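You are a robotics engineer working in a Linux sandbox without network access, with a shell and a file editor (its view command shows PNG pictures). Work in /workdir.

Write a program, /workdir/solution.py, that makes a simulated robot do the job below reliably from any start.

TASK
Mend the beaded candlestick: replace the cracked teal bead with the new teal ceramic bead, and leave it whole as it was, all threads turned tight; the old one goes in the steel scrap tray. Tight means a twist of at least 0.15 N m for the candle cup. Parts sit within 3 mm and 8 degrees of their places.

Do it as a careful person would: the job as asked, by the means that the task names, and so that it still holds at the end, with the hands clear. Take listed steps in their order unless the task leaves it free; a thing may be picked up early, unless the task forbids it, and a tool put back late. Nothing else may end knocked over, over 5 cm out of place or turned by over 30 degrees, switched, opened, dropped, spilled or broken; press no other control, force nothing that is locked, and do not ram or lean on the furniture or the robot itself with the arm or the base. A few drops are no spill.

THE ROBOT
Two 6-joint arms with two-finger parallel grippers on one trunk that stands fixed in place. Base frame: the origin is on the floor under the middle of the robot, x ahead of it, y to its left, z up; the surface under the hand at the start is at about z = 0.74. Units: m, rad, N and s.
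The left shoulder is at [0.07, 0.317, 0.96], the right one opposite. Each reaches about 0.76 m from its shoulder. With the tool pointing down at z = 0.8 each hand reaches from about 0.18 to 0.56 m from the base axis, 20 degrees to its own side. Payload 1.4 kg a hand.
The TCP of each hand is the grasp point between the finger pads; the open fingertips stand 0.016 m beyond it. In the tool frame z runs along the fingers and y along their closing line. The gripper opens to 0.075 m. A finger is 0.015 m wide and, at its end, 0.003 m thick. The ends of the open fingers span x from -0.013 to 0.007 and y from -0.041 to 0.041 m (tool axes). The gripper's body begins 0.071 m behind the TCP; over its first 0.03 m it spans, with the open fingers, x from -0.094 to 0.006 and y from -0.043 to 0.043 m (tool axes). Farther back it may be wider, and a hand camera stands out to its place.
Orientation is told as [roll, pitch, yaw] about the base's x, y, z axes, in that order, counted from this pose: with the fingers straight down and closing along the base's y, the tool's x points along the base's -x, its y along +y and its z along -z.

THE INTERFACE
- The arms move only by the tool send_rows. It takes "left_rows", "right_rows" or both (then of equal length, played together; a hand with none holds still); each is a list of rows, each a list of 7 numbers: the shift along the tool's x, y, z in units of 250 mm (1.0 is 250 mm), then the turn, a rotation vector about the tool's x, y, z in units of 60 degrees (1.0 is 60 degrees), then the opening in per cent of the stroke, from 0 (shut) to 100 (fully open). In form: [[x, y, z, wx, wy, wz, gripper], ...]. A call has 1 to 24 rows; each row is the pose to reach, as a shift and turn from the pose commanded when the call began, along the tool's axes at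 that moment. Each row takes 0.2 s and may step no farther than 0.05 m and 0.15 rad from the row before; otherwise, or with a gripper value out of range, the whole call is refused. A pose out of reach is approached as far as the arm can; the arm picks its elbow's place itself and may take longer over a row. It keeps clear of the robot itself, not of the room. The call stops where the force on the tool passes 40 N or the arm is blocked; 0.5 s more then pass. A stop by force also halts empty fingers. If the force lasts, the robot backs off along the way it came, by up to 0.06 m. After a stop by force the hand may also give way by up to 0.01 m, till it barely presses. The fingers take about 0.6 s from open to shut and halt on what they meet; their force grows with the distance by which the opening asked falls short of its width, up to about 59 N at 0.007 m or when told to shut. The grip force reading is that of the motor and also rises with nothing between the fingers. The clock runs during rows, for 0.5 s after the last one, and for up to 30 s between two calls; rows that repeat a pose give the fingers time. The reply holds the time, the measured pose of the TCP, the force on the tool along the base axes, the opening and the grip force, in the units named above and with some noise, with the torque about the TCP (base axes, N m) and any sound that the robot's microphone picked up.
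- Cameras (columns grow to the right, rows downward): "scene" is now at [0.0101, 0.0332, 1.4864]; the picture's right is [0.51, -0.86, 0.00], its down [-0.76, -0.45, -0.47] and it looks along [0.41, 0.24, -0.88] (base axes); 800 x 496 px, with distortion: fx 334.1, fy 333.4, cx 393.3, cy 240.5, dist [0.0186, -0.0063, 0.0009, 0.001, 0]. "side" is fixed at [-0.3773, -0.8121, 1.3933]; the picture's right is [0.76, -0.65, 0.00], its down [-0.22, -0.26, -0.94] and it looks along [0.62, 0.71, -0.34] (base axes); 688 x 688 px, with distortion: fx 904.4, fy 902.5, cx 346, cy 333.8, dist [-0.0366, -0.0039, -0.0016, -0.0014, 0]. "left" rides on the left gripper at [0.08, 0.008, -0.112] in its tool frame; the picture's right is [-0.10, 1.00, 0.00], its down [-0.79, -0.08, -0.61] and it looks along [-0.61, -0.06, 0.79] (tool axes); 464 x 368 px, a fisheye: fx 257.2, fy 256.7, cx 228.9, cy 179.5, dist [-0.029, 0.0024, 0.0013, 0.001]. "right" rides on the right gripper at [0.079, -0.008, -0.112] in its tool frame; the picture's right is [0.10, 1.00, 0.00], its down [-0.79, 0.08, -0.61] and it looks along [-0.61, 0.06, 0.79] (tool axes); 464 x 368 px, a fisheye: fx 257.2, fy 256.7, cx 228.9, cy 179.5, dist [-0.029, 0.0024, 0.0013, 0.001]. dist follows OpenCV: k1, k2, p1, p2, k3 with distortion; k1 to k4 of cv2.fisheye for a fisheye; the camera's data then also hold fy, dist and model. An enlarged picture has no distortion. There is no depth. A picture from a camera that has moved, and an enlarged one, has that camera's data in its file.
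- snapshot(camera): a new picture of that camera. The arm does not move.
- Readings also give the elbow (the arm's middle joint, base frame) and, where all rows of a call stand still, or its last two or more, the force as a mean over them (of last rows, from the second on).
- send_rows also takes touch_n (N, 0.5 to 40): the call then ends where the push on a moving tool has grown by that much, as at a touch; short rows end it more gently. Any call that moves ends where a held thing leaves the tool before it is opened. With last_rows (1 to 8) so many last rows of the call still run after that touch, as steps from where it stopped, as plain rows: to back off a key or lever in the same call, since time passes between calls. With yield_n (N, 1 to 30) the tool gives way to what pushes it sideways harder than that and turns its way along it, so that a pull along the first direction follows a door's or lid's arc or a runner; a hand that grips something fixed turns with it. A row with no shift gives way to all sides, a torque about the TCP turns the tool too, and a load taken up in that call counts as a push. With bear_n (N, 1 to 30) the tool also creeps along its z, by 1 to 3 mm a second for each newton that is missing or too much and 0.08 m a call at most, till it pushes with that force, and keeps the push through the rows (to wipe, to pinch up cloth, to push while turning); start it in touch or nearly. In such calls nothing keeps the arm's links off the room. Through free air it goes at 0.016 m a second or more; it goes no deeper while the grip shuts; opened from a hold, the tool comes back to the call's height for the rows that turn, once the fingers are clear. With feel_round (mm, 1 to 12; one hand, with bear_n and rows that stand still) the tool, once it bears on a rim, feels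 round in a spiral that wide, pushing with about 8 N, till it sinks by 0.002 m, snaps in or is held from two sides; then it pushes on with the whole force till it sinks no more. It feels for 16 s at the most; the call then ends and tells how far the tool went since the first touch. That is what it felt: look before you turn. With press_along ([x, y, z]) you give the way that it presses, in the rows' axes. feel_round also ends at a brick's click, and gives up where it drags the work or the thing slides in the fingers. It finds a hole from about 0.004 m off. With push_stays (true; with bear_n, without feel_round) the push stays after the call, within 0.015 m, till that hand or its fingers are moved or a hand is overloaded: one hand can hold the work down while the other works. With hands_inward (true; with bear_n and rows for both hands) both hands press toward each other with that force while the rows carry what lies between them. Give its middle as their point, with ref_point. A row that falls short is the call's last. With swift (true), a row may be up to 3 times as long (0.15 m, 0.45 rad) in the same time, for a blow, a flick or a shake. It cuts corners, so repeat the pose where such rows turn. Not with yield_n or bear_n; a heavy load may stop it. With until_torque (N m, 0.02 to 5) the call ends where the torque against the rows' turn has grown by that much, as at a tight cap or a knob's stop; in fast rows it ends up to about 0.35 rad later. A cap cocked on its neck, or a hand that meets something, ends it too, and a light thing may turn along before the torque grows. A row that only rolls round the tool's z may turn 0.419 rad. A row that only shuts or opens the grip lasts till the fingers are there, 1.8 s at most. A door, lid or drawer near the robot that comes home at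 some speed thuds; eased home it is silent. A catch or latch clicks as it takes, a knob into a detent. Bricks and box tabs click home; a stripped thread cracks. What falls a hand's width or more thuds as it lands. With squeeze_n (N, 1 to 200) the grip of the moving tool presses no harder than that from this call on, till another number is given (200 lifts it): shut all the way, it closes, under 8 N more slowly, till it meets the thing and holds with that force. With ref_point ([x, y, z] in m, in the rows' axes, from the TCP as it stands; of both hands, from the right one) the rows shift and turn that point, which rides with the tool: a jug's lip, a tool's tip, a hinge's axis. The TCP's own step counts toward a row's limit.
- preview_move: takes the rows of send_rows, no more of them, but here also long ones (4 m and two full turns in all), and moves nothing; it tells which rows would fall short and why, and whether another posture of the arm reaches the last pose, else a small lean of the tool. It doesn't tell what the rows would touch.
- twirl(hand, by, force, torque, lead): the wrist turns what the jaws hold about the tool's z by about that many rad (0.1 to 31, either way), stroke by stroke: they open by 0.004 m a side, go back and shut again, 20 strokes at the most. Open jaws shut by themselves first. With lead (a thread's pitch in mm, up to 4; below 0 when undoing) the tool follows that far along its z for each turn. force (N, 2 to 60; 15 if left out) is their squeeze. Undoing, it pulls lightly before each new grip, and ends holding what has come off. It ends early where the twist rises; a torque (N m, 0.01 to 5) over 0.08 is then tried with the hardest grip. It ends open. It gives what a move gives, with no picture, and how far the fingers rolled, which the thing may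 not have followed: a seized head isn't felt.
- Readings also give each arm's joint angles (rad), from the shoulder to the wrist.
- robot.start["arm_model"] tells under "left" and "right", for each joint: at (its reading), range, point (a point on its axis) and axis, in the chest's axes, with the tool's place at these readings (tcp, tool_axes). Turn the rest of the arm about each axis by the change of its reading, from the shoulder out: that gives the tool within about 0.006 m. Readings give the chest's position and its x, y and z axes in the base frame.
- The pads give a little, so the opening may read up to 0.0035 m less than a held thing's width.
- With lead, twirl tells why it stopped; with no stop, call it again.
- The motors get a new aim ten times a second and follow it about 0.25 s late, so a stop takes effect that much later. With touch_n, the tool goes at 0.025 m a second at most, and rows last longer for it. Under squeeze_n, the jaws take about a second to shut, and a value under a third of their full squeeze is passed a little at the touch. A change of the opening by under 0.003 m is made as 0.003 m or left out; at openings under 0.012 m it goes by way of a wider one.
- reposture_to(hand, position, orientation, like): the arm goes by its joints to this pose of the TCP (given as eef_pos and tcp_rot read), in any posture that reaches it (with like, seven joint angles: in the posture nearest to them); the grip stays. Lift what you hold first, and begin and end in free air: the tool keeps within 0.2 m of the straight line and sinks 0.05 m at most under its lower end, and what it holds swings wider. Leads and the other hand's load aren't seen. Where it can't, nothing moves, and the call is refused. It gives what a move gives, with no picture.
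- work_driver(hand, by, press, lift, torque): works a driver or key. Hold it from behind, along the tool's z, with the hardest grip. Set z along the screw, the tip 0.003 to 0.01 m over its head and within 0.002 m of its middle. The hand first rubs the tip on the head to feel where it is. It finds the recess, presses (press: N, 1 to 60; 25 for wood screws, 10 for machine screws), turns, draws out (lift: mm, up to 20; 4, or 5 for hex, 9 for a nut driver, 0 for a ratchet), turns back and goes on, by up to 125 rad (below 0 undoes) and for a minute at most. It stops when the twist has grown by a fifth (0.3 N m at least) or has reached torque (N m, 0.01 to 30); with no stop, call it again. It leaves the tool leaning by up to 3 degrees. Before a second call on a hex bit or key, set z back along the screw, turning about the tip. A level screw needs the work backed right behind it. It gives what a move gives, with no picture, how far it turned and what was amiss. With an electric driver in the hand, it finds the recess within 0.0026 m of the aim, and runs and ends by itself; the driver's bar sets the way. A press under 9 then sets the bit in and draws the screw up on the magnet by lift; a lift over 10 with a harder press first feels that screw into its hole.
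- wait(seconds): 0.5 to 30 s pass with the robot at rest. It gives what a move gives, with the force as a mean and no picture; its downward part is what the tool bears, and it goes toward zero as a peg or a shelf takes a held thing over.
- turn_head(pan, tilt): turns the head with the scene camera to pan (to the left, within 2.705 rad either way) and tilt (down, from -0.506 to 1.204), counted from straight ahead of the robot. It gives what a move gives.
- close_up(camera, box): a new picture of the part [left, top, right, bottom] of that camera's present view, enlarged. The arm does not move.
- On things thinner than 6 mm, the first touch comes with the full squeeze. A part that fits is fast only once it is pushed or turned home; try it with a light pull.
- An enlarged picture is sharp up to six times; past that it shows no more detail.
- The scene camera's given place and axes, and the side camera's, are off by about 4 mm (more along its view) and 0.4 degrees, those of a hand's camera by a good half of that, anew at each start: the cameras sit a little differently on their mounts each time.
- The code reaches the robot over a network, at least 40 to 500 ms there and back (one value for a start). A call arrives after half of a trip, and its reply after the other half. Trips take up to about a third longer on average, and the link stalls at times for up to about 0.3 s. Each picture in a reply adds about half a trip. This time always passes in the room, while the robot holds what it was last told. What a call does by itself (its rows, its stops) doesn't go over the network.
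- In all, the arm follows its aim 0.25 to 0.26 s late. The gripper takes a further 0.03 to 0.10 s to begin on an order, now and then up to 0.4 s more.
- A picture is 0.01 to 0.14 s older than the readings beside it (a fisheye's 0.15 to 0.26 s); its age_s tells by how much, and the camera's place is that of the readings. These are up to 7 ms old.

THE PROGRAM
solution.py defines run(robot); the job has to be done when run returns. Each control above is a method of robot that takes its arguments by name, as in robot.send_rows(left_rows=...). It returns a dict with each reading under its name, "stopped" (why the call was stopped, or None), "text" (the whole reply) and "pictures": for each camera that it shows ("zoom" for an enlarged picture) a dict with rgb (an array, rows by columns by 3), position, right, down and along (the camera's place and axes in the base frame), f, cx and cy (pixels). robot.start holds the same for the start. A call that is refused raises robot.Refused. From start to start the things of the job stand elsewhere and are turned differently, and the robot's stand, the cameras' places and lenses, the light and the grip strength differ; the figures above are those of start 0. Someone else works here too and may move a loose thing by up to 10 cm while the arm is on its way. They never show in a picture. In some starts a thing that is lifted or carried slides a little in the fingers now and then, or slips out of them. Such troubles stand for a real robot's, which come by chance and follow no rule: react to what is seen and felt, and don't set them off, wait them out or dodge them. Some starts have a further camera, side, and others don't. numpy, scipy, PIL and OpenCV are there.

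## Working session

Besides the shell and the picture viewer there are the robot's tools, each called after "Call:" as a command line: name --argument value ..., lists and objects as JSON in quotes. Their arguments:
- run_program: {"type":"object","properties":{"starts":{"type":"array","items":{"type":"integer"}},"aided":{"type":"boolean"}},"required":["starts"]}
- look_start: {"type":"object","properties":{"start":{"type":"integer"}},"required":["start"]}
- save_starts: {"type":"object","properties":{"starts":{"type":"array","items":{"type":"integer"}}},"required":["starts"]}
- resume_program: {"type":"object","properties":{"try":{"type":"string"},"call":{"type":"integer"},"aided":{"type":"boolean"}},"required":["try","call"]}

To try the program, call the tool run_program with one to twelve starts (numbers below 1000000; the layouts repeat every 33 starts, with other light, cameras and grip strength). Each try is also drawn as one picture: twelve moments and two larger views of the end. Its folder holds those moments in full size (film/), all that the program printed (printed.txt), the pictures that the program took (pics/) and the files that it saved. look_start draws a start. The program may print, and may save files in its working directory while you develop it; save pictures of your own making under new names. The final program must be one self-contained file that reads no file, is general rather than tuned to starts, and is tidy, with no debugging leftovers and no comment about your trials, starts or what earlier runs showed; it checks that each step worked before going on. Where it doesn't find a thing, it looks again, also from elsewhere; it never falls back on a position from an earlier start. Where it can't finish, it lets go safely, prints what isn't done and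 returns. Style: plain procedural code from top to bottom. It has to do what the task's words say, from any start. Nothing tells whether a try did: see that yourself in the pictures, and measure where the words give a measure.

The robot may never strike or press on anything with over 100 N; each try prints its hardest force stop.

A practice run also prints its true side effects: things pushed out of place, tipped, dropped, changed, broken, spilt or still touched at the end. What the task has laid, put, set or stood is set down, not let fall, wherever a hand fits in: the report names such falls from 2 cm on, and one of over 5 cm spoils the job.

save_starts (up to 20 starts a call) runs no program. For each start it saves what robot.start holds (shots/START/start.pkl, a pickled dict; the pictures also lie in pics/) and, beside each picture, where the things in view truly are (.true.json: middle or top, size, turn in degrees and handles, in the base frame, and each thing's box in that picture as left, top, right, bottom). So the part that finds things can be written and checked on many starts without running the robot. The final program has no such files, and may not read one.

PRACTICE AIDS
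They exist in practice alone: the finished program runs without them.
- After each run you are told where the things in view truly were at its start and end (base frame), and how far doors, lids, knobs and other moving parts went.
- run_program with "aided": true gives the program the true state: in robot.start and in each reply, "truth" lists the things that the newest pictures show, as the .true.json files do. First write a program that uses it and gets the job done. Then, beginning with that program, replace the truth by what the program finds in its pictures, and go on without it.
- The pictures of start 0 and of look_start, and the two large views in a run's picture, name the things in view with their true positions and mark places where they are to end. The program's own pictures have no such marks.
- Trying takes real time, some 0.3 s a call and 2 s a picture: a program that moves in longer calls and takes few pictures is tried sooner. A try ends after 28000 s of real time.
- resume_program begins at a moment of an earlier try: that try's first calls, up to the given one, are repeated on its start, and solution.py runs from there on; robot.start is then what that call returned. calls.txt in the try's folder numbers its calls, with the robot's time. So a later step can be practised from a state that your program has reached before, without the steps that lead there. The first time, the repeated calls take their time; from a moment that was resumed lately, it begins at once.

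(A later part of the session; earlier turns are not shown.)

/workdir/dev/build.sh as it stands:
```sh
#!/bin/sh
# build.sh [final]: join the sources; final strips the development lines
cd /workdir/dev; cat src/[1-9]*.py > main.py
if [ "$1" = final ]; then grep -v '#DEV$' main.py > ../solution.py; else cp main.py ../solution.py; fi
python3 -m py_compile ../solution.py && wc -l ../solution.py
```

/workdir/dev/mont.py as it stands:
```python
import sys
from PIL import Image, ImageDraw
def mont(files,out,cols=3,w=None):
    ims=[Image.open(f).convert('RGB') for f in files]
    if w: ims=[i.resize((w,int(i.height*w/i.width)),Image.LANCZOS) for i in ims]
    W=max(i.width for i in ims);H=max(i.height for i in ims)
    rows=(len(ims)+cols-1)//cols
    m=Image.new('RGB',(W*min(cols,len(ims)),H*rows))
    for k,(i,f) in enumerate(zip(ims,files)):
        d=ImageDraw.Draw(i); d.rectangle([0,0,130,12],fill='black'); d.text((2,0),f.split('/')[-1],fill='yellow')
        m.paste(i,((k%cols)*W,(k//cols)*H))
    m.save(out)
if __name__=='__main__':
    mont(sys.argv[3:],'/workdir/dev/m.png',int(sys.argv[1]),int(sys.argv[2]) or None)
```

Call:
run_program --starts '[0,1,7,16,23,28]' --aided true

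```text
start 0: the program ran to its end; ended at 12 s after 6 calls; force stops 0; side effects: none; picture: runs/016_start0/film.png
truly, at the start (base frame, m): candlestick foot middle [0.467, 0.384, 0.817], turned -48.0 degrees; blue ceramic bead middle [0.467, 0.384, 0.774], turned -48.0 degrees; brass spacer middle [0.467, 0.384, 0.793], turned -48.0 degrees; teal ceramic bead middle [0.429, 0.186, 0.755], turned 38.0 degrees; brass spacer middle [0.467, 0.384, 0.836], turned -48.0 degrees; red melon bead middle [0.467, 0.384, 0.853], turned -48.0 degrees; white ceramic bead middle [0.467, 0.384, 0.874], turned -48.0 degrees; candle cup middle [0.467, 0.384, 0.902], turned -48.0 degrees; cracked teal bead middle [0.467, 0.384, 0.814], turned -48.0 degrees; w scrap tray top [0.44, -0.05, 0.744], turned -90.0 degrees; steel scrap tray middle [0.44, -0.05, 0.75], turned -90.0 degrees; pack of steel rods middle [0.825, -0.23, 0.77], turned -87.0 degrees
truly, at the end (base frame, m): candlestick foot middle [0.467, 0.384, 0.817], turned -48.0 degrees; blue ceramic bead middle [0.467, 0.384, 0.774], turned -48.0 degrees; brass spacer middle [0.467, 0.384, 0.793], turned -48.0 degrees; teal ceramic bead middle [0.429, 0.186, 0.755], turned 38.0 degrees; brass spacer middle [0.467, 0.384, 0.836], turned -48.0 degrees; red melon bead middle [0.467, 0.384, 0.853], turned -48.0 degrees; white ceramic bead middle [0.467, 0.384, 0.874], turned -48.0 degrees; candle cup middle [0.467, 0.384, 0.902], turned -48.0 degrees; cracked teal bead middle [0.467, 0.384, 0.814], turned -48.0 degrees; w scrap tray top [0.44, -0.05, 0.744], turned -90.0 degrees
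stick [-2.  5.] tray [1. 3.] new [-2.  5.]

start 1: the program ran to its end; ended at 13 s after 7 calls; force stops 0; side effects: none; picture: runs/016_start1/film.png
truly, at the start (base frame, m): candlestick foot middle [0.382, 0.231, 0.817], turned -13.0 degrees; blue ceramic bead middle [0.382, 0.231, 0.774], turned -13.0 degrees; brass spacer middle [0.382, 0.231, 0.793], turned -13.0 degrees; teal ceramic bead middle [0.53, 0.34, 0.755], turned -110.0 degrees; brass spacer middle [0.382, 0.231, 0.836], turned -13.0 degrees; red melon bead middle [0.382, 0.231, 0.853], turned -13.0 degrees; white ceramic bead middle [0.382, 0.231, 0.874], turned -13.0 degrees; candle cup middle [0.382, 0.231, 0.902], turned -13.0 degrees; cracked teal bead middle [0.382, 0.231, 0.814], turned -13.0 degrees; w scrap tray top [0.49, 0.0, 0.744], turned -90.0 degrees; steel scrap tray middle [0.49, 0.0, 0.75], turned -90.0 degrees
truly, at the end (base frame, m): candlestick foot middle [0.382, 0.231, 0.817], turned -13.0 degrees; blue ceramic bead middle [0.382, 0.231, 0.774], turned -13.0 degrees; brass spacer middle [0.382, 0.231, 0.793], turned -13.0 degrees; teal ceramic bead middle [0.53, 0.34, 0.755], turned -110.0 degrees; brass spacer middle [0.382, 0.231, 0.836], turned -13.0 degrees; red melon bead middle [0.382, 0.231, 0.853], turned -13.0 degrees; white ceramic bead middle [0.382, 0.231, 0.874], turned -13.0 degrees; candle cup middle [0.382, 0.231, 0.902], turned -13.0 degrees; cracked teal bead middle [0.382, 0.231, 0.814], turned -13.0 degrees; w scrap tray top [0.49, 0.0, 0.744], turned -90.0 degrees
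stick [ 4. -7.] tray [10. -5.] new [ 2. -6.]

start 7: the program ran to its end; ended at 18 s after 8 calls; force stops 0; side effects: none; picture: runs/016_start7/film.png
truly, at the start (base frame, m): candlestick foot middle [0.547, 0.19, 0.817], turned -42.0 degrees; blue ceramic bead middle [0.547, 0.19, 0.774], turned -42.0 degrees; brass spacer middle [0.547, 0.19, 0.793], turned -42.0 degrees; teal ceramic bead middle [0.385, 0.101, 0.755], turned -94.0 degrees; brass spacer middle [0.547, 0.19, 0.836], turned -42.0 degrees; red melon bead middle [0.547, 0.19, 0.853], turned -42.0 degrees; white ceramic bead middle [0.547, 0.19, 0.874], turned -42.0 degrees; candle cup middle [0.547, 0.19, 0.902], turned -42.0 degrees; cracked teal bead middle [0.547, 0.19, 0.814], turned -42.0 degrees; w scrap tray top [0.518, -0.039, 0.744], turned -35.0 degrees; steel scrap tray middle [0.518, -0.039, 0.75], turned -35.0 degrees
truly, at the end (base frame, m): candlestick foot middle [0.547, 0.19, 0.817], turned -42.0 degrees; blue ceramic bead middle [0.547, 0.19, 0.774], turned -42.0 degrees; brass spacer middle [0.547, 0.19, 0.793], turned -42.0 degrees; teal ceramic bead middle [0.385, 0.101, 0.755], turned -94.0 degrees; brass spacer middle [0.547, 0.19, 0.836], turned -42.0 degrees; red melon bead middle [0.547, 0.19, 0.853], turned -42.0 degrees; white ceramic bead middle [0.547, 0.19, 0.874], turned -42.0 degrees; candle cup middle [0.547, 0.19, 0.902], turned -42.0 degrees; cracked teal bead middle [0.547, 0.19, 0.814], turned -42.0 degrees; w scrap tray top [0.518, -0.039, 0.744], turned -35.0 degrees
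stick [5. 1.] tray [11. -0.] new [5. 1.]

start 16: the program ran to its end; ended at 13 s after 7 calls; force stops 0; side effects: none; picture: runs/016_start16/film.png
truly, at the start (base frame, m): candlestick foot middle [0.357, -0.089, 0.817], turned -119.0 degrees; blue ceramic bead middle [0.357, -0.089, 0.774], turned -119.0 degrees; brass spacer middle [0.357, -0.089, 0.793], turned -119.0 degrees; teal ceramic bead middle [0.441, 0.03, 0.755], turned 21.0 degrees; brass spacer middle [0.357, -0.089, 0.836], turned -119.0 degrees; red melon bead middle [0.357, -0.089, 0.853], turned -119.0 degrees; white ceramic bead middle [0.357, -0.089, 0.874], turned -119.0 degrees; candle cup middle [0.357, -0.089, 0.902], turned -119.0 degrees; cracked teal bead middle [0.357, -0.089, 0.814], turned -119.0 degrees; w scrap tray top [0.276, -0.347, 0.744], turned -135.0 degrees; steel scrap tray middle [0.276, -0.347, 0.75], turned -135.0 degrees; leaflet middle [0.601, -0.23, 0.873], turned -146.0 degrees
truly, at the end (base frame, m): candlestick foot middle [0.357, -0.089, 0.817], turned -119.0 degrees; blue ceramic bead middle [0.357, -0.089, 0.774], turned -119.0 degrees; brass spacer middle [0.357, -0.089, 0.793], turned -119.0 degrees; teal ceramic bead middle [0.441, 0.03, 0.755], turned 21.0 degrees; brass spacer middle [0.357, -0.089, 0.836], turned -119.0 degrees; red melon bead middle [0.357, -0.089, 0.853], turned -119.0 degrees; white ceramic bead middle [0.357, -0.089, 0.874], turned -119.0 degrees; candle cup middle [0.357, -0.089, 0.902], turned -119.0 degrees; cracked teal bead middle [0.357, -0.089, 0.814], turned -119.0 degrees; w scrap tray top [0.276, -0.347, 0.744], turned -135.0 degrees; steel scrap tray middle [0.276, -0.347, 0.75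], turned -135.0 degrees; pack of steel rods middle [0.421, -0.746, 0.77], turned -132.0 degrees
stick [6. 2.] tray [10.  5.] new [2. 2.]

start 23: the program ran to its end; ended at 13 s after 7 calls; force stops 0; side effects: none; picture: runs/016_start23/film.png
truly, at the start (base frame, m): candlestick foot middle [0.479, 0.369, 0.817], turned -107.0 degrees; blue ceramic bead middle [0.479, 0.369, 0.774], turned -107.0 degrees; brass spacer middle [0.479, 0.369, 0.793], turned -107.0 degrees; teal ceramic bead middle [0.509, 0.204, 0.755], turned -52.0 degrees; brass spacer middle [0.479, 0.369, 0.836], turned -107.0 degrees; red melon bead middle [0.479, 0.369, 0.853], turned -107.0 degrees; white ceramic bead middle [0.479, 0.369, 0.874], turned -107.0 degrees; candle cup middle [0.479, 0.369, 0.902], turned -107.0 degrees; cracked teal bead middle [0.479, 0.369, 0.814], turned -107.0 degrees; w scrap tray top [0.639, 0.214, 0.744], turned 80.0 degrees
truly, at the end (base frame, m): candlestick foot middle [0.479, 0.369, 0.817], turned -107.0 degrees; blue ceramic bead middle [0.479, 0.369, 0.774], turned -107.0 degrees; brass spacer middle [0.479, 0.369, 0.793], turned -107.0 degrees; teal ceramic bead middle [0.509, 0.204, 0.755], turned -52.0 degrees; brass spacer middle [0.479, 0.369, 0.836], turned -107.0 degrees; red melon bead middle [0.479, 0.369, 0.853], turned -107.0 degrees; white ceramic bead middle [0.479, 0.369, 0.874], turned -107.0 degrees; candle cup middle [0.479, 0.369, 0.902], turned -107.0 degrees; cracked teal bead middle [0.479, 0.369, 0.814], turned -107.0 degrees; w scrap tray top [0.639, 0.214, 0.744], turned 80.0 degrees
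stick [-1. -3.] tray None new [-3. -4.]

start 28: the program ran to its end; ended at 14 s after 7 calls; force stops 0; side effects: none; picture: runs/016_start28/film.png
truly, at the start (base frame, m): candlestick foot middle [0.472, 0.232, 0.817], turned -97.0 degrees; blue ceramic bead middle [0.472, 0.232, 0.774], turned -97.0 degrees; brass spacer middle [0.472, 0.232, 0.793], turned -97.0 degrees; teal ceramic bead middle [0.581, 0.131, 0.755], turned 127.0 degrees; brass spacer middle [0.472, 0.232, 0.836], turned -97.0 degrees; red melon bead middle [0.472, 0.232, 0.853], turned -97.0 degrees; white ceramic bead middle [0.472, 0.232, 0.874], turned -97.0 degrees; candle cup middle [0.472, 0.232, 0.902], turned -97.0 degrees; cracked teal bead middle [0.472, 0.232, 0.814], turned -97.0 degrees; w scrap tray top [0.59, -0.05, 0.744], turned -90.0 degrees; steel scrap tray middle [0.59, -0.05, 0.75], turned -90.0 degrees
truly, at the end (base frame, m): candlestick foot middle [0.472, 0.232, 0.817], turned -97.0 degrees; blue ceramic bead middle [0.472, 0.232, 0.774], turned -97.0 degrees; brass spacer middle [0.472, 0.232, 0.793], turned -97.0 degrees; teal ceramic bead middle [0.581, 0.131, 0.755], turned 127.0 degrees; brass spacer middle [0.472, 0.232, 0.836], turned -97.0 degrees; red melon bead middle [0.472, 0.232, 0.853], turned -97.0 degrees; white ceramic bead middle [0.472, 0.232, 0.874], turned -97.0 degrees; candle cup middle [0.472, 0.232, 0.902], turned -97.0 degrees; cracked teal bead middle [0.472, 0.232, 0.814], turned -97.0 degrees; w scrap tray top [0.59, -0.05, 0.744], turned -90.0 degrees
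stick [-6.  3.] tray [-7.  3.] new [-10.   3.]
```

```bash
cd /workdir; for s in 0 1 7 16 23 28; do echo "== $s"; grep -v TRUE runs/016_start$s/log.txt | cut -c1-200; done; python3 dev/mont.py 3 560 runs/016_start*/map*.png
```

```text
== 0
    #1 t5 r p[ 149.3 -530.  1000.9] e[-0.7 -0.   0.9] a0.3 y-0 F[ 1 -1  0] Tz-0.02 g75.1/0   
survey real 5 cpu 1
spot stick [464.9 388.8 743. ] 0.52 0.65 3
spot tray [440.7 -46.7 740. ] 90.0 0.98
spot new [481.8 402.6 739.9] 2
   is new score 0.37 colour 0.33
spot new [426.9 190.7 740. ] 2
   is new score 0.76 colour 1.00
== 1
    #1 t4 l p[ 148.8  530.4 1000.8] e[-1.3  0.2  0.8] a0.5 y0 F[1 2 1] Tz0.01 g75.1/0   
    #2 t8 r p[ 149.9 -530.7  999.9] e[-0.2 -0.9 -0.1] a0.3 y-0 F[-1 -1  1] Tz0.02 g75.1/0   
survey real 8 cpu 0
spot stick [386.4 224.2 738.6] 0.55 0.68 4
spot tray [499.8  -4.9 740. ] 90.0 0.97
spot new [392.4 230.  739.9] 2
   is new score 0.41 colour 0.38
spot new [532.1 333.5 739.8] 2
   is new score 0.74 colour 0.99
== 7
    #1 t5 l p[148.7 531.  999.1] e[-1.4  1.  -0.9] a0.5 y0 F[1 1 1] Tz0.01 g74.9/0   
    #2 t10 r p[ 188.8 -518.9 1002. ] e[-1.9 -1.   0.8] a0.4 y0 F[ 2 -3  2] Tz-0.02 g74.9/0   
    #3 t12 r p[ 151.5 -529.8  998.5] e[ 1.4  0.2 -1.5] a0.2 y-0 F[ 2 -1  1] Tz-0.01 g74.9/0   
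survey real 9 cpu 0
spot stick [552.  191.  743.6] 0.54 0.69 3
spot tray [529.3 -39.4 740. ] 150.0 0.96
spot new [572.3 198.3 740. ] 2
   is new score 0.34 colour 0.35
spot new [389.7 102.  740.2] 2
   is new score 0.77 colour 0.98
== 16
    #1 t4 l p[149.3 529.2 999.7] e[-0.8 -0.9 -0.3] a0.3 y0 F[0 0 1] Tz0.03 g74.9/0   
    #2 t8 r p[ 149.2 -530.1 1001. ] e[-0.9 -0.2  1. ] a0.4 y-0 F[ 1 -1  2] Tz-0.03 g74.9/0   
survey real 8 cpu 1
spot stick [363.3 -87.3 734.8] 0.61 0.71 2
spot tray [ 285.8 -341.9  740. ] 50.0 0.91
spot new [387.6 -93.3 740.1] 2
   is new score 0.40 colour 0.59
spot new [443.   32.  739.4] 2
   is new score 0.69 colour 0.99
== 23
    #1 t3 l p[ 149.4  529.4 1000.5] e[-0.7 -0.4  0.5] a0.5 y-0 F[0 2 2] Tz0.02 g75.0/0   
    #2 t8 r p[ 149.6 -530.5 1001.2] e[-0.5 -0.3  1.2] a0.4 y0 F[ 1 -1  0] Tz-0.02 g75.0/0   
survey real 9 cpu 1
spot stick [478.1 366.2 735.8] 0.54 0.69 2
spot tray [637.6 214.  740. ] 80.0 0.89
spot new [490.7 374.6 739.8] 2
   is new score 0.36 colour 0.33
spot new [505.8 200.  739.4] 2
   is new score 0.73 colour 1.00
== 28
    #1 t4 l p[149.1 530.7 999.9] e[-0.9  0.6 -0.1] a0.5 y0 F[1 1 1] Tz0.02 g75.1/0   
    #2 t9 r p[ 147.8 -530.1  999.3] e[-2.2 -0.2 -0.7] a0.2 y-0 F[ 1 -1  1] Tz0.02 g75.1/0   
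survey real 8 cpu 1
spot stick [465.9 235.1 736.1] 0.57 0.71 2
spot tray [583.4 -46.7 740. ] 90.0 0.93
spot new [478.5 240.5 739.9] 2
   is new score 0.42 colour 0.40
spot new [571.5 134.2 739.6] 2
   is new score 0.72 colour 0.99
```

View /workdir/dev/m.png

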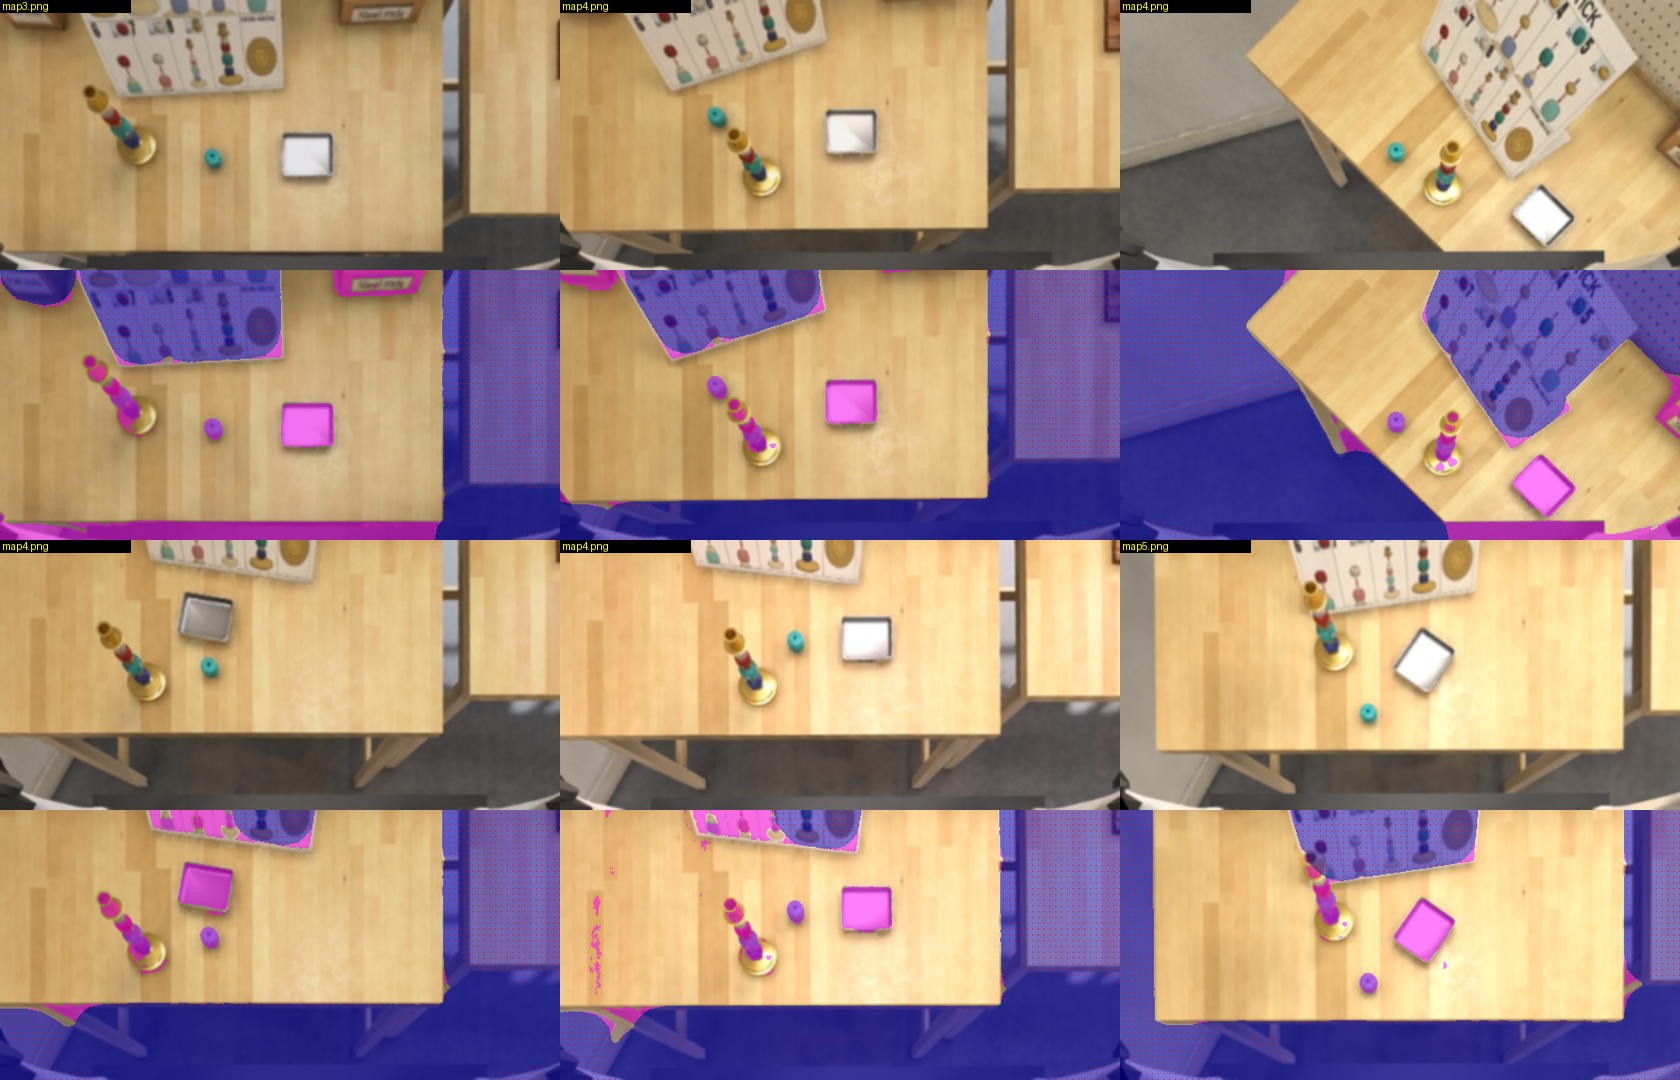

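```bash
cd /workdir; dev/build.sh
```

```text
1290 ../solution.py
```

Call:
run_program --starts '[1,0,7,16]' --aided true

```text
start 1: the program ran to its end; ended at 601 s after 353 calls; force stops 0; side effects: none; picture: runs/017_start1/film.png
truly, at the start (base frame, m): candlestick foot middle [0.382, 0.231, 0.817], turned -13.0 degrees; blue ceramic bead middle [0.382, 0.231, 0.774], turned -13.0 degrees; brass spacer middle [0.382, 0.231, 0.793], turned -13.0 degrees; teal ceramic bead middle [0.53, 0.34, 0.755], turned -110.0 degrees; brass spacer middle [0.382, 0.231, 0.836], turned -13.0 degrees; red melon bead middle [0.382, 0.231, 0.853], turned -13.0 degrees; white ceramic bead middle [0.382, 0.231, 0.874], turned -13.0 degrees; candle cup middle [0.382, 0.231, 0.902], turned -13.0 degrees; cracked teal bead middle [0.382, 0.231, 0.814], turned -13.0 degrees; w scrap tray top [0.49, 0.0, 0.744], turned -90.0 degrees; steel scrap tray middle [0.49, 0.0, 0.75], turned -90.0 degrees
truly, at the end (base frame, m): candlestick foot middle [0.379, 0.236, 0.817], turned -9.0 degrees; blue ceramic bead middle [0.379, 0.236, 0.774], turned -10.0 degrees; brass spacer middle [0.379, 0.236, 0.793], turned -10.0 degrees; teal ceramic bead middle [0.379, 0.237, 0.814], turned -148.0 degrees; brass spacer middle [0.379, 0.236, 0.836], turned -11.0 degrees; red melon bead middle [0.379, 0.237, 0.853], turned 23.0 degrees; white ceramic bead middle [0.379, 0.237, 0.874], turned -8.0 degrees; candle cup middle [0.379, 0.236, 0.902], turned 120.0 degrees; cracked teal bead middle [0.5, -0.007, 0.759], turned -34.0 degrees; w scrap tray top [0.49, 0.0, 0.744], turned -90.0 degrees
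Trying again: the red part is not where it was.
Done.

start 0: the program ran to its end; ended at 744 s after 373 calls; force stops 0; side effects: none; picture: runs/017_start0/film.png
truly, at the start (base frame, m): candlestick foot middle [0.467, 0.384, 0.817], turned -48.0 degrees; blue ceramic bead middle [0.467, 0.384, 0.774], turned -48.0 degrees; brass spacer middle [0.467, 0.384, 0.793], turned -48.0 degrees; teal ceramic bead middle [0.429, 0.186, 0.755], turned 38.0 degrees; brass spacer middle [0.467, 0.384, 0.836], turned -48.0 degrees; red melon bead middle [0.467, 0.384, 0.853], turned -48.0 degrees; white ceramic bead middle [0.467, 0.384, 0.874], turned -48.0 degrees; candle cup middle [0.467, 0.384, 0.902], turned -48.0 degrees; cracked teal bead middle [0.467, 0.384, 0.814], turned -48.0 degrees; w scrap tray top [0.44, -0.05, 0.744], turned -90.0 degrees; steel scrap tray middle [0.44, -0.05, 0.75], turned -90.0 degrees; pack of steel rods middle [0.825, -0.23, 0.77], turned -87.0 degrees
truly, at the end (base frame, m): candlestick foot middle [0.46, 0.388, 0.817], turned -50.0 degrees; blue ceramic bead middle [0.46, 0.388, 0.774], turned -50.0 degrees; brass spacer middle [0.46, 0.388, 0.793], turned -50.0 degrees; teal ceramic bead middle [0.46, 0.388, 0.814], turned 66.0 degrees; brass spacer middle [0.461, 0.388, 0.836], turned -50.0 degrees; red melon bead middle [0.46, 0.388, 0.853], turned -50.0 degrees; white ceramic bead middle [0.46, 0.388, 0.874], turned -50.0 degrees; candle cup middle [0.46, 0.388, 0.902], turned 75.0 degrees; cracked teal bead middle [0.444, -0.051, 0.759], turned -14.0 degrees; w scrap tray top [0.44, -0.05, 0.744], turned -90.0 degrees
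Done.

start 7: the program ran to its end; ended at 227 s after 104 calls; force stops 0; side effects: w stick cup is still touched; picture: runs/017_start7/film.png
truly, at the start (base frame, m): candlestick foot middle [0.547, 0.19, 0.817], turned -42.0 degrees; blue ceramic bead middle [0.547, 0.19, 0.774], turned -42.0 degrees; brass spacer middle [0.547, 0.19, 0.793], turned -42.0 degrees; teal ceramic bead middle [0.385, 0.101, 0.755], turned -94.0 degrees; brass spacer middle [0.547, 0.19, 0.836], turned -42.0 degrees; red melon bead middle [0.547, 0.19, 0.853], turned -42.0 degrees; white ceramic bead middle [0.547, 0.19, 0.874], turned -42.0 degrees; candle cup middle [0.547, 0.19, 0.902], turned -42.0 degrees; cracked teal bead middle [0.547, 0.19, 0.814], turned -42.0 degrees; w scrap tray top [0.518, -0.039, 0.744], turned -35.0 degrees; steel scrap tray middle [0.518, -0.039, 0.75], turned -35.0 degrees
truly, at the end (base frame, m): candlestick foot middle [0.165, 0.528, 0.888], turned -127.0 degrees; blue ceramic bead middle [0.167, 0.526, 0.845], turned -127.0 degrees; brass spacer middle [0.166, 0.527, 0.864], turned -127.0 degrees; teal ceramic bead middle [0.385, 0.101, 0.755], turned -94.0 degrees; brass spacer middle [0.165, 0.529, 0.907], turned -127.0 degrees; red melon bead middle [0.164, 0.529, 0.924], turned -127.0 degrees; white ceramic bead middle [0.163, 0.53, 0.945], turned -127.0 degrees; candle cup middle [0.161, 0.532, 0.978], turned 26.0 degrees; cracked teal bead middle [0.165, 0.528, 0.885], turned -127.0 degrees; w scrap tray top [0.518, -0.039, 0.744], turned -35.0 degrees
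Trying again: the cup is not on the rod.
Not done: lost cup.

start 16: the program ran to its end; ended at 633 s after 345 calls; force stops 0; side effects: none; picture: runs/017_start16/film.png
truly, at the start (base frame, m): candlestick foot middle [0.357, -0.089, 0.817], turned -119.0 degrees; blue ceramic bead middle [0.357, -0.089, 0.774], turned -119.0 degrees; brass spacer middle [0.357, -0.089, 0.793], turned -119.0 degrees; teal ceramic bead middle [0.441, 0.03, 0.755], turned 21.0 degrees; brass spacer middle [0.357, -0.089, 0.836], turned -119.0 degrees; red melon bead middle [0.357, -0.089, 0.853], turned -119.0 degrees; white ceramic bead middle [0.357, -0.089, 0.874], turned -119.0 degrees; candle cup middle [0.357, -0.089, 0.902], turned -119.0 degrees; cracked teal bead middle [0.357, -0.089, 0.814], turned -119.0 degrees; w scrap tray top [0.276, -0.347, 0.744], turned -135.0 degrees; steel scrap tray middle [0.276, -0.347, 0.75], turned -135.0 degrees; leaflet middle [0.601, -0.23, 0.873], turned -146.0 degrees
truly, at the end (base frame, m): candlestick foot middle [0.356, -0.089, 0.817], turned -119.0 degrees; blue ceramic bead middle [0.356, -0.089, 0.774], turned -119.0 degrees; brass spacer middle [0.356, -0.089, 0.793], turned -119.0 degrees; teal ceramic bead middle [0.355, -0.089, 0.814], turned 104.0 degrees; brass spacer middle [0.356, -0.089, 0.836], turned -121.0 degrees; red melon bead middle [0.355, -0.089, 0.853], turned -119.0 degrees; white ceramic bead middle [0.355, -0.089, 0.874], turned -120.0 degrees; candle cup middle [0.356, -0.089, 0.902], turned -28.0 degrees; cracked teal bead middle [0.276, -0.348, 0.759], turned 145.0 degrees; w scrap tray top [0.276, -0.347, 0.744], turned -135.0 degrees; steel scrap tray middle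 [0.276, -0.347, 0.75], turned -135.0 degrees; pack of steel rods middle [0.421, -0.746, 0.77], turned -132.0 degrees
Done.
```

```bash
cd /workdir; cut -c1-230 runs/017_start7/log.txt
```

```text
    #1 t5 l p[148.7 531.  999.1] e[-1.4  1.  -0.9] a0.5 y0 F[1 1 1] Tz0.01 g74.9/0   
    #2 t10 r p[ 188.8 -518.9 1002. ] e[-1.9 -1.   0.8] a0.4 y0 F[ 2 -3  2] Tz-0.02 g74.9/0   
    #3 t12 r p[ 151.3 -530.3  998.8] e[ 1.2 -0.3 -1.2] a0.2 y-0 F[ 2 -1  1] Tz-0.01 g74.9/0   
      TRUE candlestick foot [0.547 0.19  0.817] tilt 0 yaw -42.0
      TRUE blue ceramic bead [0.547 0.19  0.774] tilt 0 yaw -42.0
      TRUE brass spacer [0.547 0.19  0.793] tilt 0 yaw -42.0
      TRUE teal ceramic bead [0.385 0.101 0.755] tilt 0 yaw -94.0
      TRUE brass spacer hi [0.547 0.19  0.836] tilt 0 yaw -42.0
      TRUE red melon bead [0.547 0.19  0.853] tilt 0 yaw -42.0
      TRUE white ceramic bead [0.547 0.19  0.874] tilt 0 yaw -42.0
      TRUE candle cup [0.547 0.19  0.902] tilt 0 yaw -42.0
      TRUE cracked teal bead [0.547 0.19  0.814] tilt 0 yaw -42.0
survey real 11 cpu 0
spot stick [552.  191.  743.7] 0.54 0.69 3
spot tray [529.3 -39.4 740. ] 150.0 0.96
spot new [572.2 198.4 739.9] 2
   is new score 0.33 colour 0.35
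spot new [389.7 102.  740.3] 2
   is new score 0.78 colour 0.98
== shift stick [552. 191. 740.] [435. 230. 740.]
    #9 t23 l p[551.  189.4 961.1] e[ 2.4 -2.3  4.8] a0.6 y-13 F[-5  2 -2] Tz-0.03 g74.9/0   
      TRUE steel scrap tray [ 0.518 -0.039  0.75 ] tilt 0 yaw -35.0
tips [-3.6  0.8 -0.6] 0.86
calib [0. 0. 0. 0. 0. 0.] [ 3.5 -0.7  0.6] [0.01 0.04 0.01] [552. 191. 740.] rms 0.28
whole [552.5 188.6 739.7] [-0.96  0.47] 0.72
    #12 t26 l p[544.6 191.3 927.2] e[-2.2  0.8 -0.7] a0.3 y-12 F[ 4 -1  0] Tz-0.04 g74.9/0   
whole [553.7 188.  741.5] [-1.34  0.73] 0.71
    #14 t28 l p[546.8 189.9 917.6] e[-0.2 -0.7 -0.1] a0.2 y-12 F[-6  1 -2] Tz-0.04 g74.9/0   
    #15 t31 l p[547.4 189.9 917.9] e[0.6 0.  0.3] a0.5 y-12 F[0 0 1] Tz-0.03 g28.6/45 {'squeeze_n': 45}  
    #16 t32 l p[544.8 191.5 921.5] e[-2.6  1.6 -8.4] a1.7 y-12 F[ -6   1 -14] Tz0.01 g28.6/46   
    #17 t35 l p[428.3 230.5 924.1] e[-3.8  0.4 -2.8] a0.8 y-13 F[  7  -2 -11] Tz0.04 g28.6/46   
    #18 t37 l p[431.8 230.  918.9] e[-0.3 -0.1  2. ] a0.1 y-13 F[  0  -1 -10] Tz0.01 g28.6/45   
    #19 t38 l p[437.1 228.9 923.5] e[ 5.3 -1.1  4.6] a1.9 y-12 F[ 1 -1  0] Tz0.02 g74.9/0   
    #20 t40 l p[434.3 231.8 957.8] e[ 2.2  1.7 -0.1] a0.6 y-13 F[-1 -1  0] Tz0.02 g74.9/0   
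      TRUE candlestick foot [0.43  0.23  0.817] tilt 0 yaw -43.0
      TRUE blue ceramic bead [0.43  0.23  0.774] tilt 0 yaw -43.0
      TRUE brass spacer [0.43  0.23  0.793] tilt 0 yaw -43.0
      TRUE brass spacer hi [0.43  0.23  0.836] tilt 0 yaw -43.0
      TRUE red melon bead [0.43  0.23  0.853] tilt 0 yaw -43.0
      TRUE white ceramic bead [0.43  0.23  0.874] tilt 0 yaw -43.0
      TRUE candle cup [0.43  0.23  0.902] tilt 0 yaw -43.0
      TRUE cracked teal bead [0.43  0.23  0.814] tilt 0 yaw -43.0
whole [435.3 227.9 740.2] [-1.06  0.54] 0.72
    #22 t43 l p[432.5 228.7 956.1] e[-0.2 -0.6  0.9] a0.2 y-11 F[-3  1  0] Tz-0.03 g74.9/0   
whole [432.3 224.4 738.5] [-0.73  1.08] 0.70
calib [0.   0.   0.01 0.9  0.91 0.  ] [ 3.5 -0.8  0.6] [-0.    0.06  0.01] [426.3 231.8 739.2] rms 0.28
    #24 t47 l p[425.6 231.3 953.4] e[-0.7 -0.5 -0.8] a0.3 y52 F[3 0 1] Tz-0.01 g74.9/0   
whole [426.5 233.6 739.4] [-0.23 -0.23] 0.67
calib [-0.   -0.09 -0.    0.94  0.68  0.08] [ 3.4 -1.1  0.4] [-0.2   0.17  0.01] [425.6 231.6 740. ] rms 0.43
    #26 t54 l p[426.6 230.9 955.1] e[ 1.  -0.7  0.1] a0.4 y-73 F[ 2 -1  1] Tz0.02 g74.9/0   
whole [428.1 230.4 740.2] [-0.1  -0.12] 0.68
calib [-0.   -0.21  0.12  1.01  0.64  1.6 ] [ 3.6 -1.1  0.5] [-0.17  0.11  0.01] [425.4 230.3 740.3] rms 0.55
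== take off cup
    #28 t57 l p[424.5 231.6 951.3] e[-0.9  1.3  1. ] a0.3 y-110 F[ 0 -1  1] Tz0.02 g74.9/0   
   stick [426.2 231.3 739.7] 0.62
   top cup [ -0.1   -0.29 143.22] expected 143.0
   is cup score 0.68 colour 1.00
    #30 t60 l p[426.  230.2 919.7] e[-0.1 -0.8  0.7] a0.2 y-109 F[2 0 1] Tz0.05 g74.9/0   
   stick [426.7 230.6 739.8] 0.62
   top cup [ -0.15  -0.37 143.1 ] expected 143.2
   is cup score 0.64 colour 1.00
    #32 t61 l p[425.8 230.8 913.4] e[-0.7  0.6 -0.5] a0.5 y-109 F[-2  1 -1] Tz0.01 g74.9/0   
    #33 t63 l p[426.3 229.5 913.9] e[ 0.5 -1.3  0.5] a0.0 y-109 F[-1  0  0] Tz-0.06 g28.6/50 {'squeeze_n': 50}  
unscrew 0 143.10 False
    #34 t69 l p[425.7 229.3 911.3] e[-0.6 -0.2 -3.2] a0.3 y88 F[ 1  1 18] Tz-0.05 g28.6/50 {'bear_n': 15}  
    #35 t71 l p[431.5 228.6 913.7] e[ 5.8 -0.7  2.4] a1.7 y88 F[2 0 5] Tz-0.07 g47.3/0   
    #36 t72 l p[430.7 230.  913.3] e[ 4.  -0.6 -5.6] a0.5 y88 F[ 3 -1  8] Tz-0.03 g47.3/0   
    #37 t75 l p[418.6 233.  914.9] e[-8.   2.4 -4. ] a2.3 y-109 F[ 3 -2  1] Tz0.05 g47.3/0 {'swift': True}  
      TRUE candle cup [0.43  0.23  0.902] tilt 0 yaw 145.0
   stick [426.4 229.6 740.1] 0.63
   top cup [ -0.22  -0.08 143.72] expected 143.1
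   is cup score 0.62 colour 1.00
    #39 t77 l p[425.2 230.5 914.2] e[-1.   1.  -0.6] a0.3 y-110 F[ 4 -1  0] Tz0.04 g47.3/0   
    #40 t78 l p[426.  230.3 914.5] e[ 0.8 -0.2  0.3] a0.3 y-110 F[ 3 -1  0] Tz0.03 g28.1/51 {'squeeze_n': 50}  
unscrew 1 143.72 True
    #41 t86 l p[425.7 228.6 915.1] e[-0.3 -1.7  0. ] a0.2 y88 F[4 2 0] Tz-0.07 g28.1/51 {'until_torque': 0.08}  
    #42 t87 l p[426.1 229.1 915.9] e[0.4 0.5 0.8] a0.4 y87 F[-2  1  0] Tz0.02 g47.3/0   
    #43 t88 l p[425.3 229.2 918.4] e[-1.1 -0.4 -1.4] a0.2 y87 F[ 0  2 -1] Tz-0.02 g47.3/0   
    #44 t92 l p[426.5 229.7 920. ] e[0.1 0.1 0.2] a0.3 y-109 F[-3  1 -1] Tz0.03 g47.3/0 {'swift': True}  
      TRUE candle cup [0.43  0.229 0.903] tilt 0 yaw -17.0
   stick [425.  230.2 739.4] 0.62
   top cup [  0.4   -0.51 144.05] expected 143.7
   is cup score 0.63 colour 1.00
    #46 t93 l p[425.2 230.3 914.6] e[-0.2  0.6  0.2] a0.0 y-109 F[ 2 -2  2] Tz0.01 g47.3/0   
    #47 t95 l p[426.  230.3 914.6] e[ 0.8 -0.  -0. ] a0.3 y-110 F[0 1 0] Tz0.03 g28.6/51 {'squeeze_n': 50}  
unscrew 2 144.05 True
    #48 t102 l p[425.3 229.  914.9] e[-0.7 -1.3 -0.3] a0.2 y87 F[4 1 0] Tz0.01 g28.6/52 {'until_torque': 0.08}  
    #49 t104 l p[425.6 229.4 914.8] e[ 0.3  0.4 -0.1] a0.1 y87 F[ 0 -1  0] Tz-0.01 g47.6/0   
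    #50 t105 l p[426.  230.2 919.2] e[ 1.  -0.  -0.3] a0.1 y88 F[ 0 -1 -2] Tz0.00 g47.6/0   
    #51 t108 l p[424.  230.4 919.9] e[-1.   0.2  0.5] a0.1 y-109 F[-2  0  0] Tz0.02 g47.6/0 {'swift': True}  
      TRUE candle cup [0.43  0.229 0.903] tilt 0 yaw 180.0
   stick [426.1 229.9 739.9] 0.63
   top cup [ -0.1   -0.31 144.63] expected 144.0
   is cup score 0.62 colour 1.00
    #53 t110 l p[425.7 229.6 917. ] e[-0.3  0.   1.5] a0.1 y-109 F[-1  0  1] Tz-0.01 g47.6/0   
    #54 t111 l p[425.9 229.3 916. ] e[ 0.2 -0.3 -1. ] a0.0 y-110 F[-1  0  0] Tz0.00 g28.3/50 {'squeeze_n': 50}  
unscrew 3 144.63 True
    #55 t118 l p[425.7 229.1 916.4] e[-0.2 -0.2 -0.2] a0.0 y87 F[3 1 1] Tz-0.04 g28.1/50 {'until_torque': 0.08}  
    #56 t120 l p[425.5 229.  916.2] e[-0.2 -0.1 -0.2] a0.1 y87 F[-1  0  0] Tz-0.04 g47.3/0   
    #57 t121 l p[426.8 230.9 920.1] e[ 0.7  1.  -0.5] a0.2 y88 F[5 0 0] Tz-0.06 g47.3/0   
    #58 t125 l p[424.8 230.7 921.8] e[-1.3  0.8  1.2] a0.3 y-109 F[ 4 -1  1] Tz0.03 g47.3/0 {'swift': True}  
      TRUE candle cup [0.43  0.229 0.904] tilt 0 yaw 15.0
   stick [425.7 230.3 740.4] 0.64
   top cup [ -0.14  -0.61 145.18] expected 144.6
   is cup score 0.63 colour 1.00
    #60 t127 l p[425.9 229.4 917.7] e[ 0.4 -0.2  1.2] a0.1 y-109 F[ 1 -1  1] Tz-0.03 g47.3/0   
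    #61 t128 l p[425.5 229.9 917.2] e[-0.4  0.5 -0.5] a0.1 y-109 F[1 0 0] Tz0.06 g28.6/51 {'squeeze_n': 50}  
unscrew 4 145.18 True
    #62 t136 l p[426.  228.  917.7] e[ 0.5 -1.9 -0.1] a0.2 y87 F[4 0 1] Tz-0.07 g28.6/51 {'until_torque': 0.08}  
    #63 t138 l p[425.6 228.3 916.8] e[-0.4  0.3 -0.9] a0.3 y87 F[ 3 -1  0] Tz-0.02 g47.6/0   
    #64 t139 l p[426.6 229.9 920.7] e[ 0.9 -0.4 -0.9] a0.2 y88 F[ 1 -1 -1] Tz-0.02 g47.6/0   
    #65 t142 l p[425.  231.2 921.5] e[-0.7  0.9 -0.1] a0.4 y-109 F[0 0 0] Tz0.00 g47.6/0 {'swift': True}  
      TRUE candle cup [0.429 0.228 0.905] tilt 0 yaw -149.0
   stick [424.6 228.7 739.4] 0.61
   top cup [  0.26  -0.34 145.93] expected 145.2
   is cup score 0.63 colour 1.00
    #67 t144 l p[425.6 228.6 917.9] e[0.8 0.3 1.6] a0.1 y-110 F[1 0 1] Tz-0.03 g47.6/0   
    #68 t146 l p[425.7 229.  917.5] e[ 0.1  0.4 -0.4] a0.1 y-110 F[-3  1  0] Tz-0.02 g28.3/51 {'squeeze_n': 50}  
unscrew 5 145.93 True
    #69 t153 l p[425.1 228.2 918. ] e[-0.6 -0.8 -0.1] a0.2 y87 F[4 0 2] Tz-0.08 g28.3/51 {'until_torque': 0.08}  
    #70 t154 l p[425.6 228.3 917.9] e[ 0.5  0.1 -0.1] a0.1 y87 F[-2  0  0] Tz-0.01 g47.3/0   
    #71 t155 l p[424.3 228.5 921. ] e[-0.3 -0.2 -0.4] a0.1 y87 F[-2  0 -2] Tz0.04 g47.3/0   
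    #72 t158 l p[425.4 228.7 921.8] e[0.8 0.  0.5] a0.1 y-109 F[-4  0 -1] Tz0.02 g47.3/0 {'swift': True}  
      TRUE candle cup [0.429 0.228 0.905] tilt 0 yaw 48.0
   stick [425.2 228.4 739.9] 0.64
   top cup [  0.24  -0.41 146.31] expected 145.9
   is cup score 0.64 colour 1.00
    #74 t160 l p[425.2 228.8 918.1] e[-0.2  0.8  0.9] a0.0 y-110 F[1 0 1] Tz0.01 g47.3/0   
    #75 t162 l p[425.8 228.7 916.6] e[ 0.6 -0.1 -1.5] a0.0 y-110 F[-2  1  0] Tz-0.07 g28.6/51 {'squeeze_n': 50}  
unscrew 6 146.31 True
    #76 t168 l p[425.  227.8 917.4] e[-0.8 -0.9  0.2] a0.2 y87 F[ 4 -1 -1] Tz-0.07 g28.6/51 {'until_torque': 0.08}  
    #77 t169 l p[424.7 227.8 917.2] e[-0.3  0.  -0.2] a0.2 y87 F[0 0 0] Tz-0.06 g47.6/0   
    #78 t170 l p[425.8 228.4 921.7] e[ 0.6 -0.  -0.5] a0.1 y87 F[-1  0 -1] Tz0.06 g47.6/0   
    #79 t173 l p[425.7 229.2 923.8] e[0.5 0.8 1.6] a0.2 y-109 F[-1 -1  0] Tz0.07 g47.6/0 {'swift': True}  
      TRUE candle cup [0.429 0.228 0.906] tilt 0 yaw -116.0
   stick [425.5 228.7 740.1] 0.64
   top cup [ -0.21  -0.42 146.8 ] expected 146.3
   is cup score 0.63 colour 1.00
    #81 t175 l p[424.5 228.9 917.5] e[-0.7  0.5 -0.4] a0.2 y-109 F[ 1 -1  1] Tz0.01 g47.6/0   
    #82 t177 l p[425.5 228.3 917.7] e[ 1.  -0.6  0.2] a0.0 y-110 F[-1  1  0] Tz-0.01 g28.6/52 {'squeeze_n': 50}  
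unscrew 7 146.80 True
    #83 t185 l p[424.8 228.4 918.4] e[-0.8  0.1  0.1] a0.4 y87 F[ 5 -1  1] Tz-0.03 g28.6/51 {'until_torque': 0.08}  
    #84 t186 l p[424.7 228.2 918. ] e[-0.1 -0.2 -0.4] a0.1 y87 F[2 0 1] Tz0.00 g47.6/0   
    #85 t187 l p[425.8 229.  922.6] e[ 0.3  0.3 -0.4] a0.1 y87 F[ 0 -1  0] Tz-0.02 g47.6/0   
    #86 t191 l p[423.8 228.6 923. ] e[-1.6 -0.1  0.1] a0.3 y-109 F[-3  2 -1] Tz-0.02 g47.6/0 {'swift': True}  
      TRUE candle cup [0.429 0.228 0.906] tilt 0 yaw 80.0
   stick [424.6 229.  739.3] 0.64
   top cup [ -0.01  -0.75 147.39] expected 146.8
   is cup score 0.63 colour 1.00
    #88 t193 l p[425.3 228.5 917.4] e[ 0.8  0.3 -0.2] a0.1 y-109 F[ 3 -1  1] Tz0.05 g47.6/0   
    #89 t194 l p[425.6 228.4 918.1] e[ 0.3 -0.1  0.7] a0.2 y-110 F[-1  1  0] Tz-0.04 g28.3/52 {'squeeze_n': 50}  
unscrew 8 147.39 True
    #90 t201 l p[425.  227.5 918.7] e[-0.6 -0.9 -0. ] a0.2 y87 F[2 0 1] Tz-0.07 g28.3/51 {'until_torque': 0.08}  
    #91 t203 l p[425.3 227.4 918.7] e[ 0.3 -0.1 -0. ] a0.1 y87 F[-2  0 -1] Tz-0.07 g47.3/0   
    #92 t204 l p[425.3 229.3 922.2] e[ 0.7  0.3 -0.5] a0.0 y87 F[2 0 0] Tz0.00 g47.3/0   
    #93 t207 l p[424.4 229.4 922.7] e[-0.2  0.4  0.1] a0.1 y-109 F[ 4 -1  1] Tz0.03 g47.3/0 {'swift': True}  
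      TRUE candle cup [0.429 0.227 0.907] tilt 0 yaw -83.0
   stick [425.7 228.6 740.6] 0.63
   top cup [ -0.37  -0.39 147.89] expected 147.4
   is cup score 0.62 colour 1.00
    #95 t209 l p[424.8 228.1 919.7] e[-0.5 -0.2  0.3] a0.1 y-109 F[ 4 -1  2] Tz0.01 g47.3/0   
    #96 t210 l p[425.3 227.9 919.6] e[ 0.5 -0.1 -0.1] a0.1 y-109 F[-3  1  0] Tz0.00 g28.6/50 {'squeeze_n': 50}  
unscrew 9 147.89 True
    #97 t217 l p[424.6 227.8 920.2] e[-0.7 -0.1  0. ] a0.2 y87 F[ 4 -1  1] Tz-0.05 g28.6/51 {'until_torque': 0.08}  
    #98 t219 l p[425.2 231.8 922.6] e[-0.2  3.9 -6. ] a1.4 y87 F[ -2  -1 -12] Tz-0.01 g28.6/51   
      TRUE candle cup [0.429 0.232 0.909] tilt 2 yaw 113.0
   stick [424.9 237.  742.6] 0.61
   top cup [  0.37  -4.41 148.07] expected 151.9
   is cup score 0.57 colour 1.00
!! MISHAP the cup is not on the rod
!! STUCK lost cup
    #102 t225 l p[153.4 530.7 995. ] e[ 3.3  0.7 -5.4] a1.7 y-0 F[ 1  4 -9] Tz0.02 g28.6/51   
      TRUE candlestick foot [0.165 0.528 0.888] tilt 3 yaw -127.0
      TRUE blue ceramic bead [0.167 0.526 0.845] tilt 3 yaw -127.0
      TRUE brass spacer hi [0.166 0.527 0.864] tilt 3 yaw -127.0
      TRUE brass spacer hi [0.165 0.529 0.907] tilt 3 yaw -127.0
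      TRUE red melon bead [0.164 0.529 0.924] tilt 3 yaw -127.0
      TRUE white ceramic bead [0.163 0.53  0.945] tilt 3 yaw -127.0
      TRUE candle cup [0.161 0.532 0.978] tilt 3 yaw 26.0
      TRUE cracked teal bead [0.165 0.528 0.885] tilt 3 yaw -127.0
survey real 356 cpu 7
```

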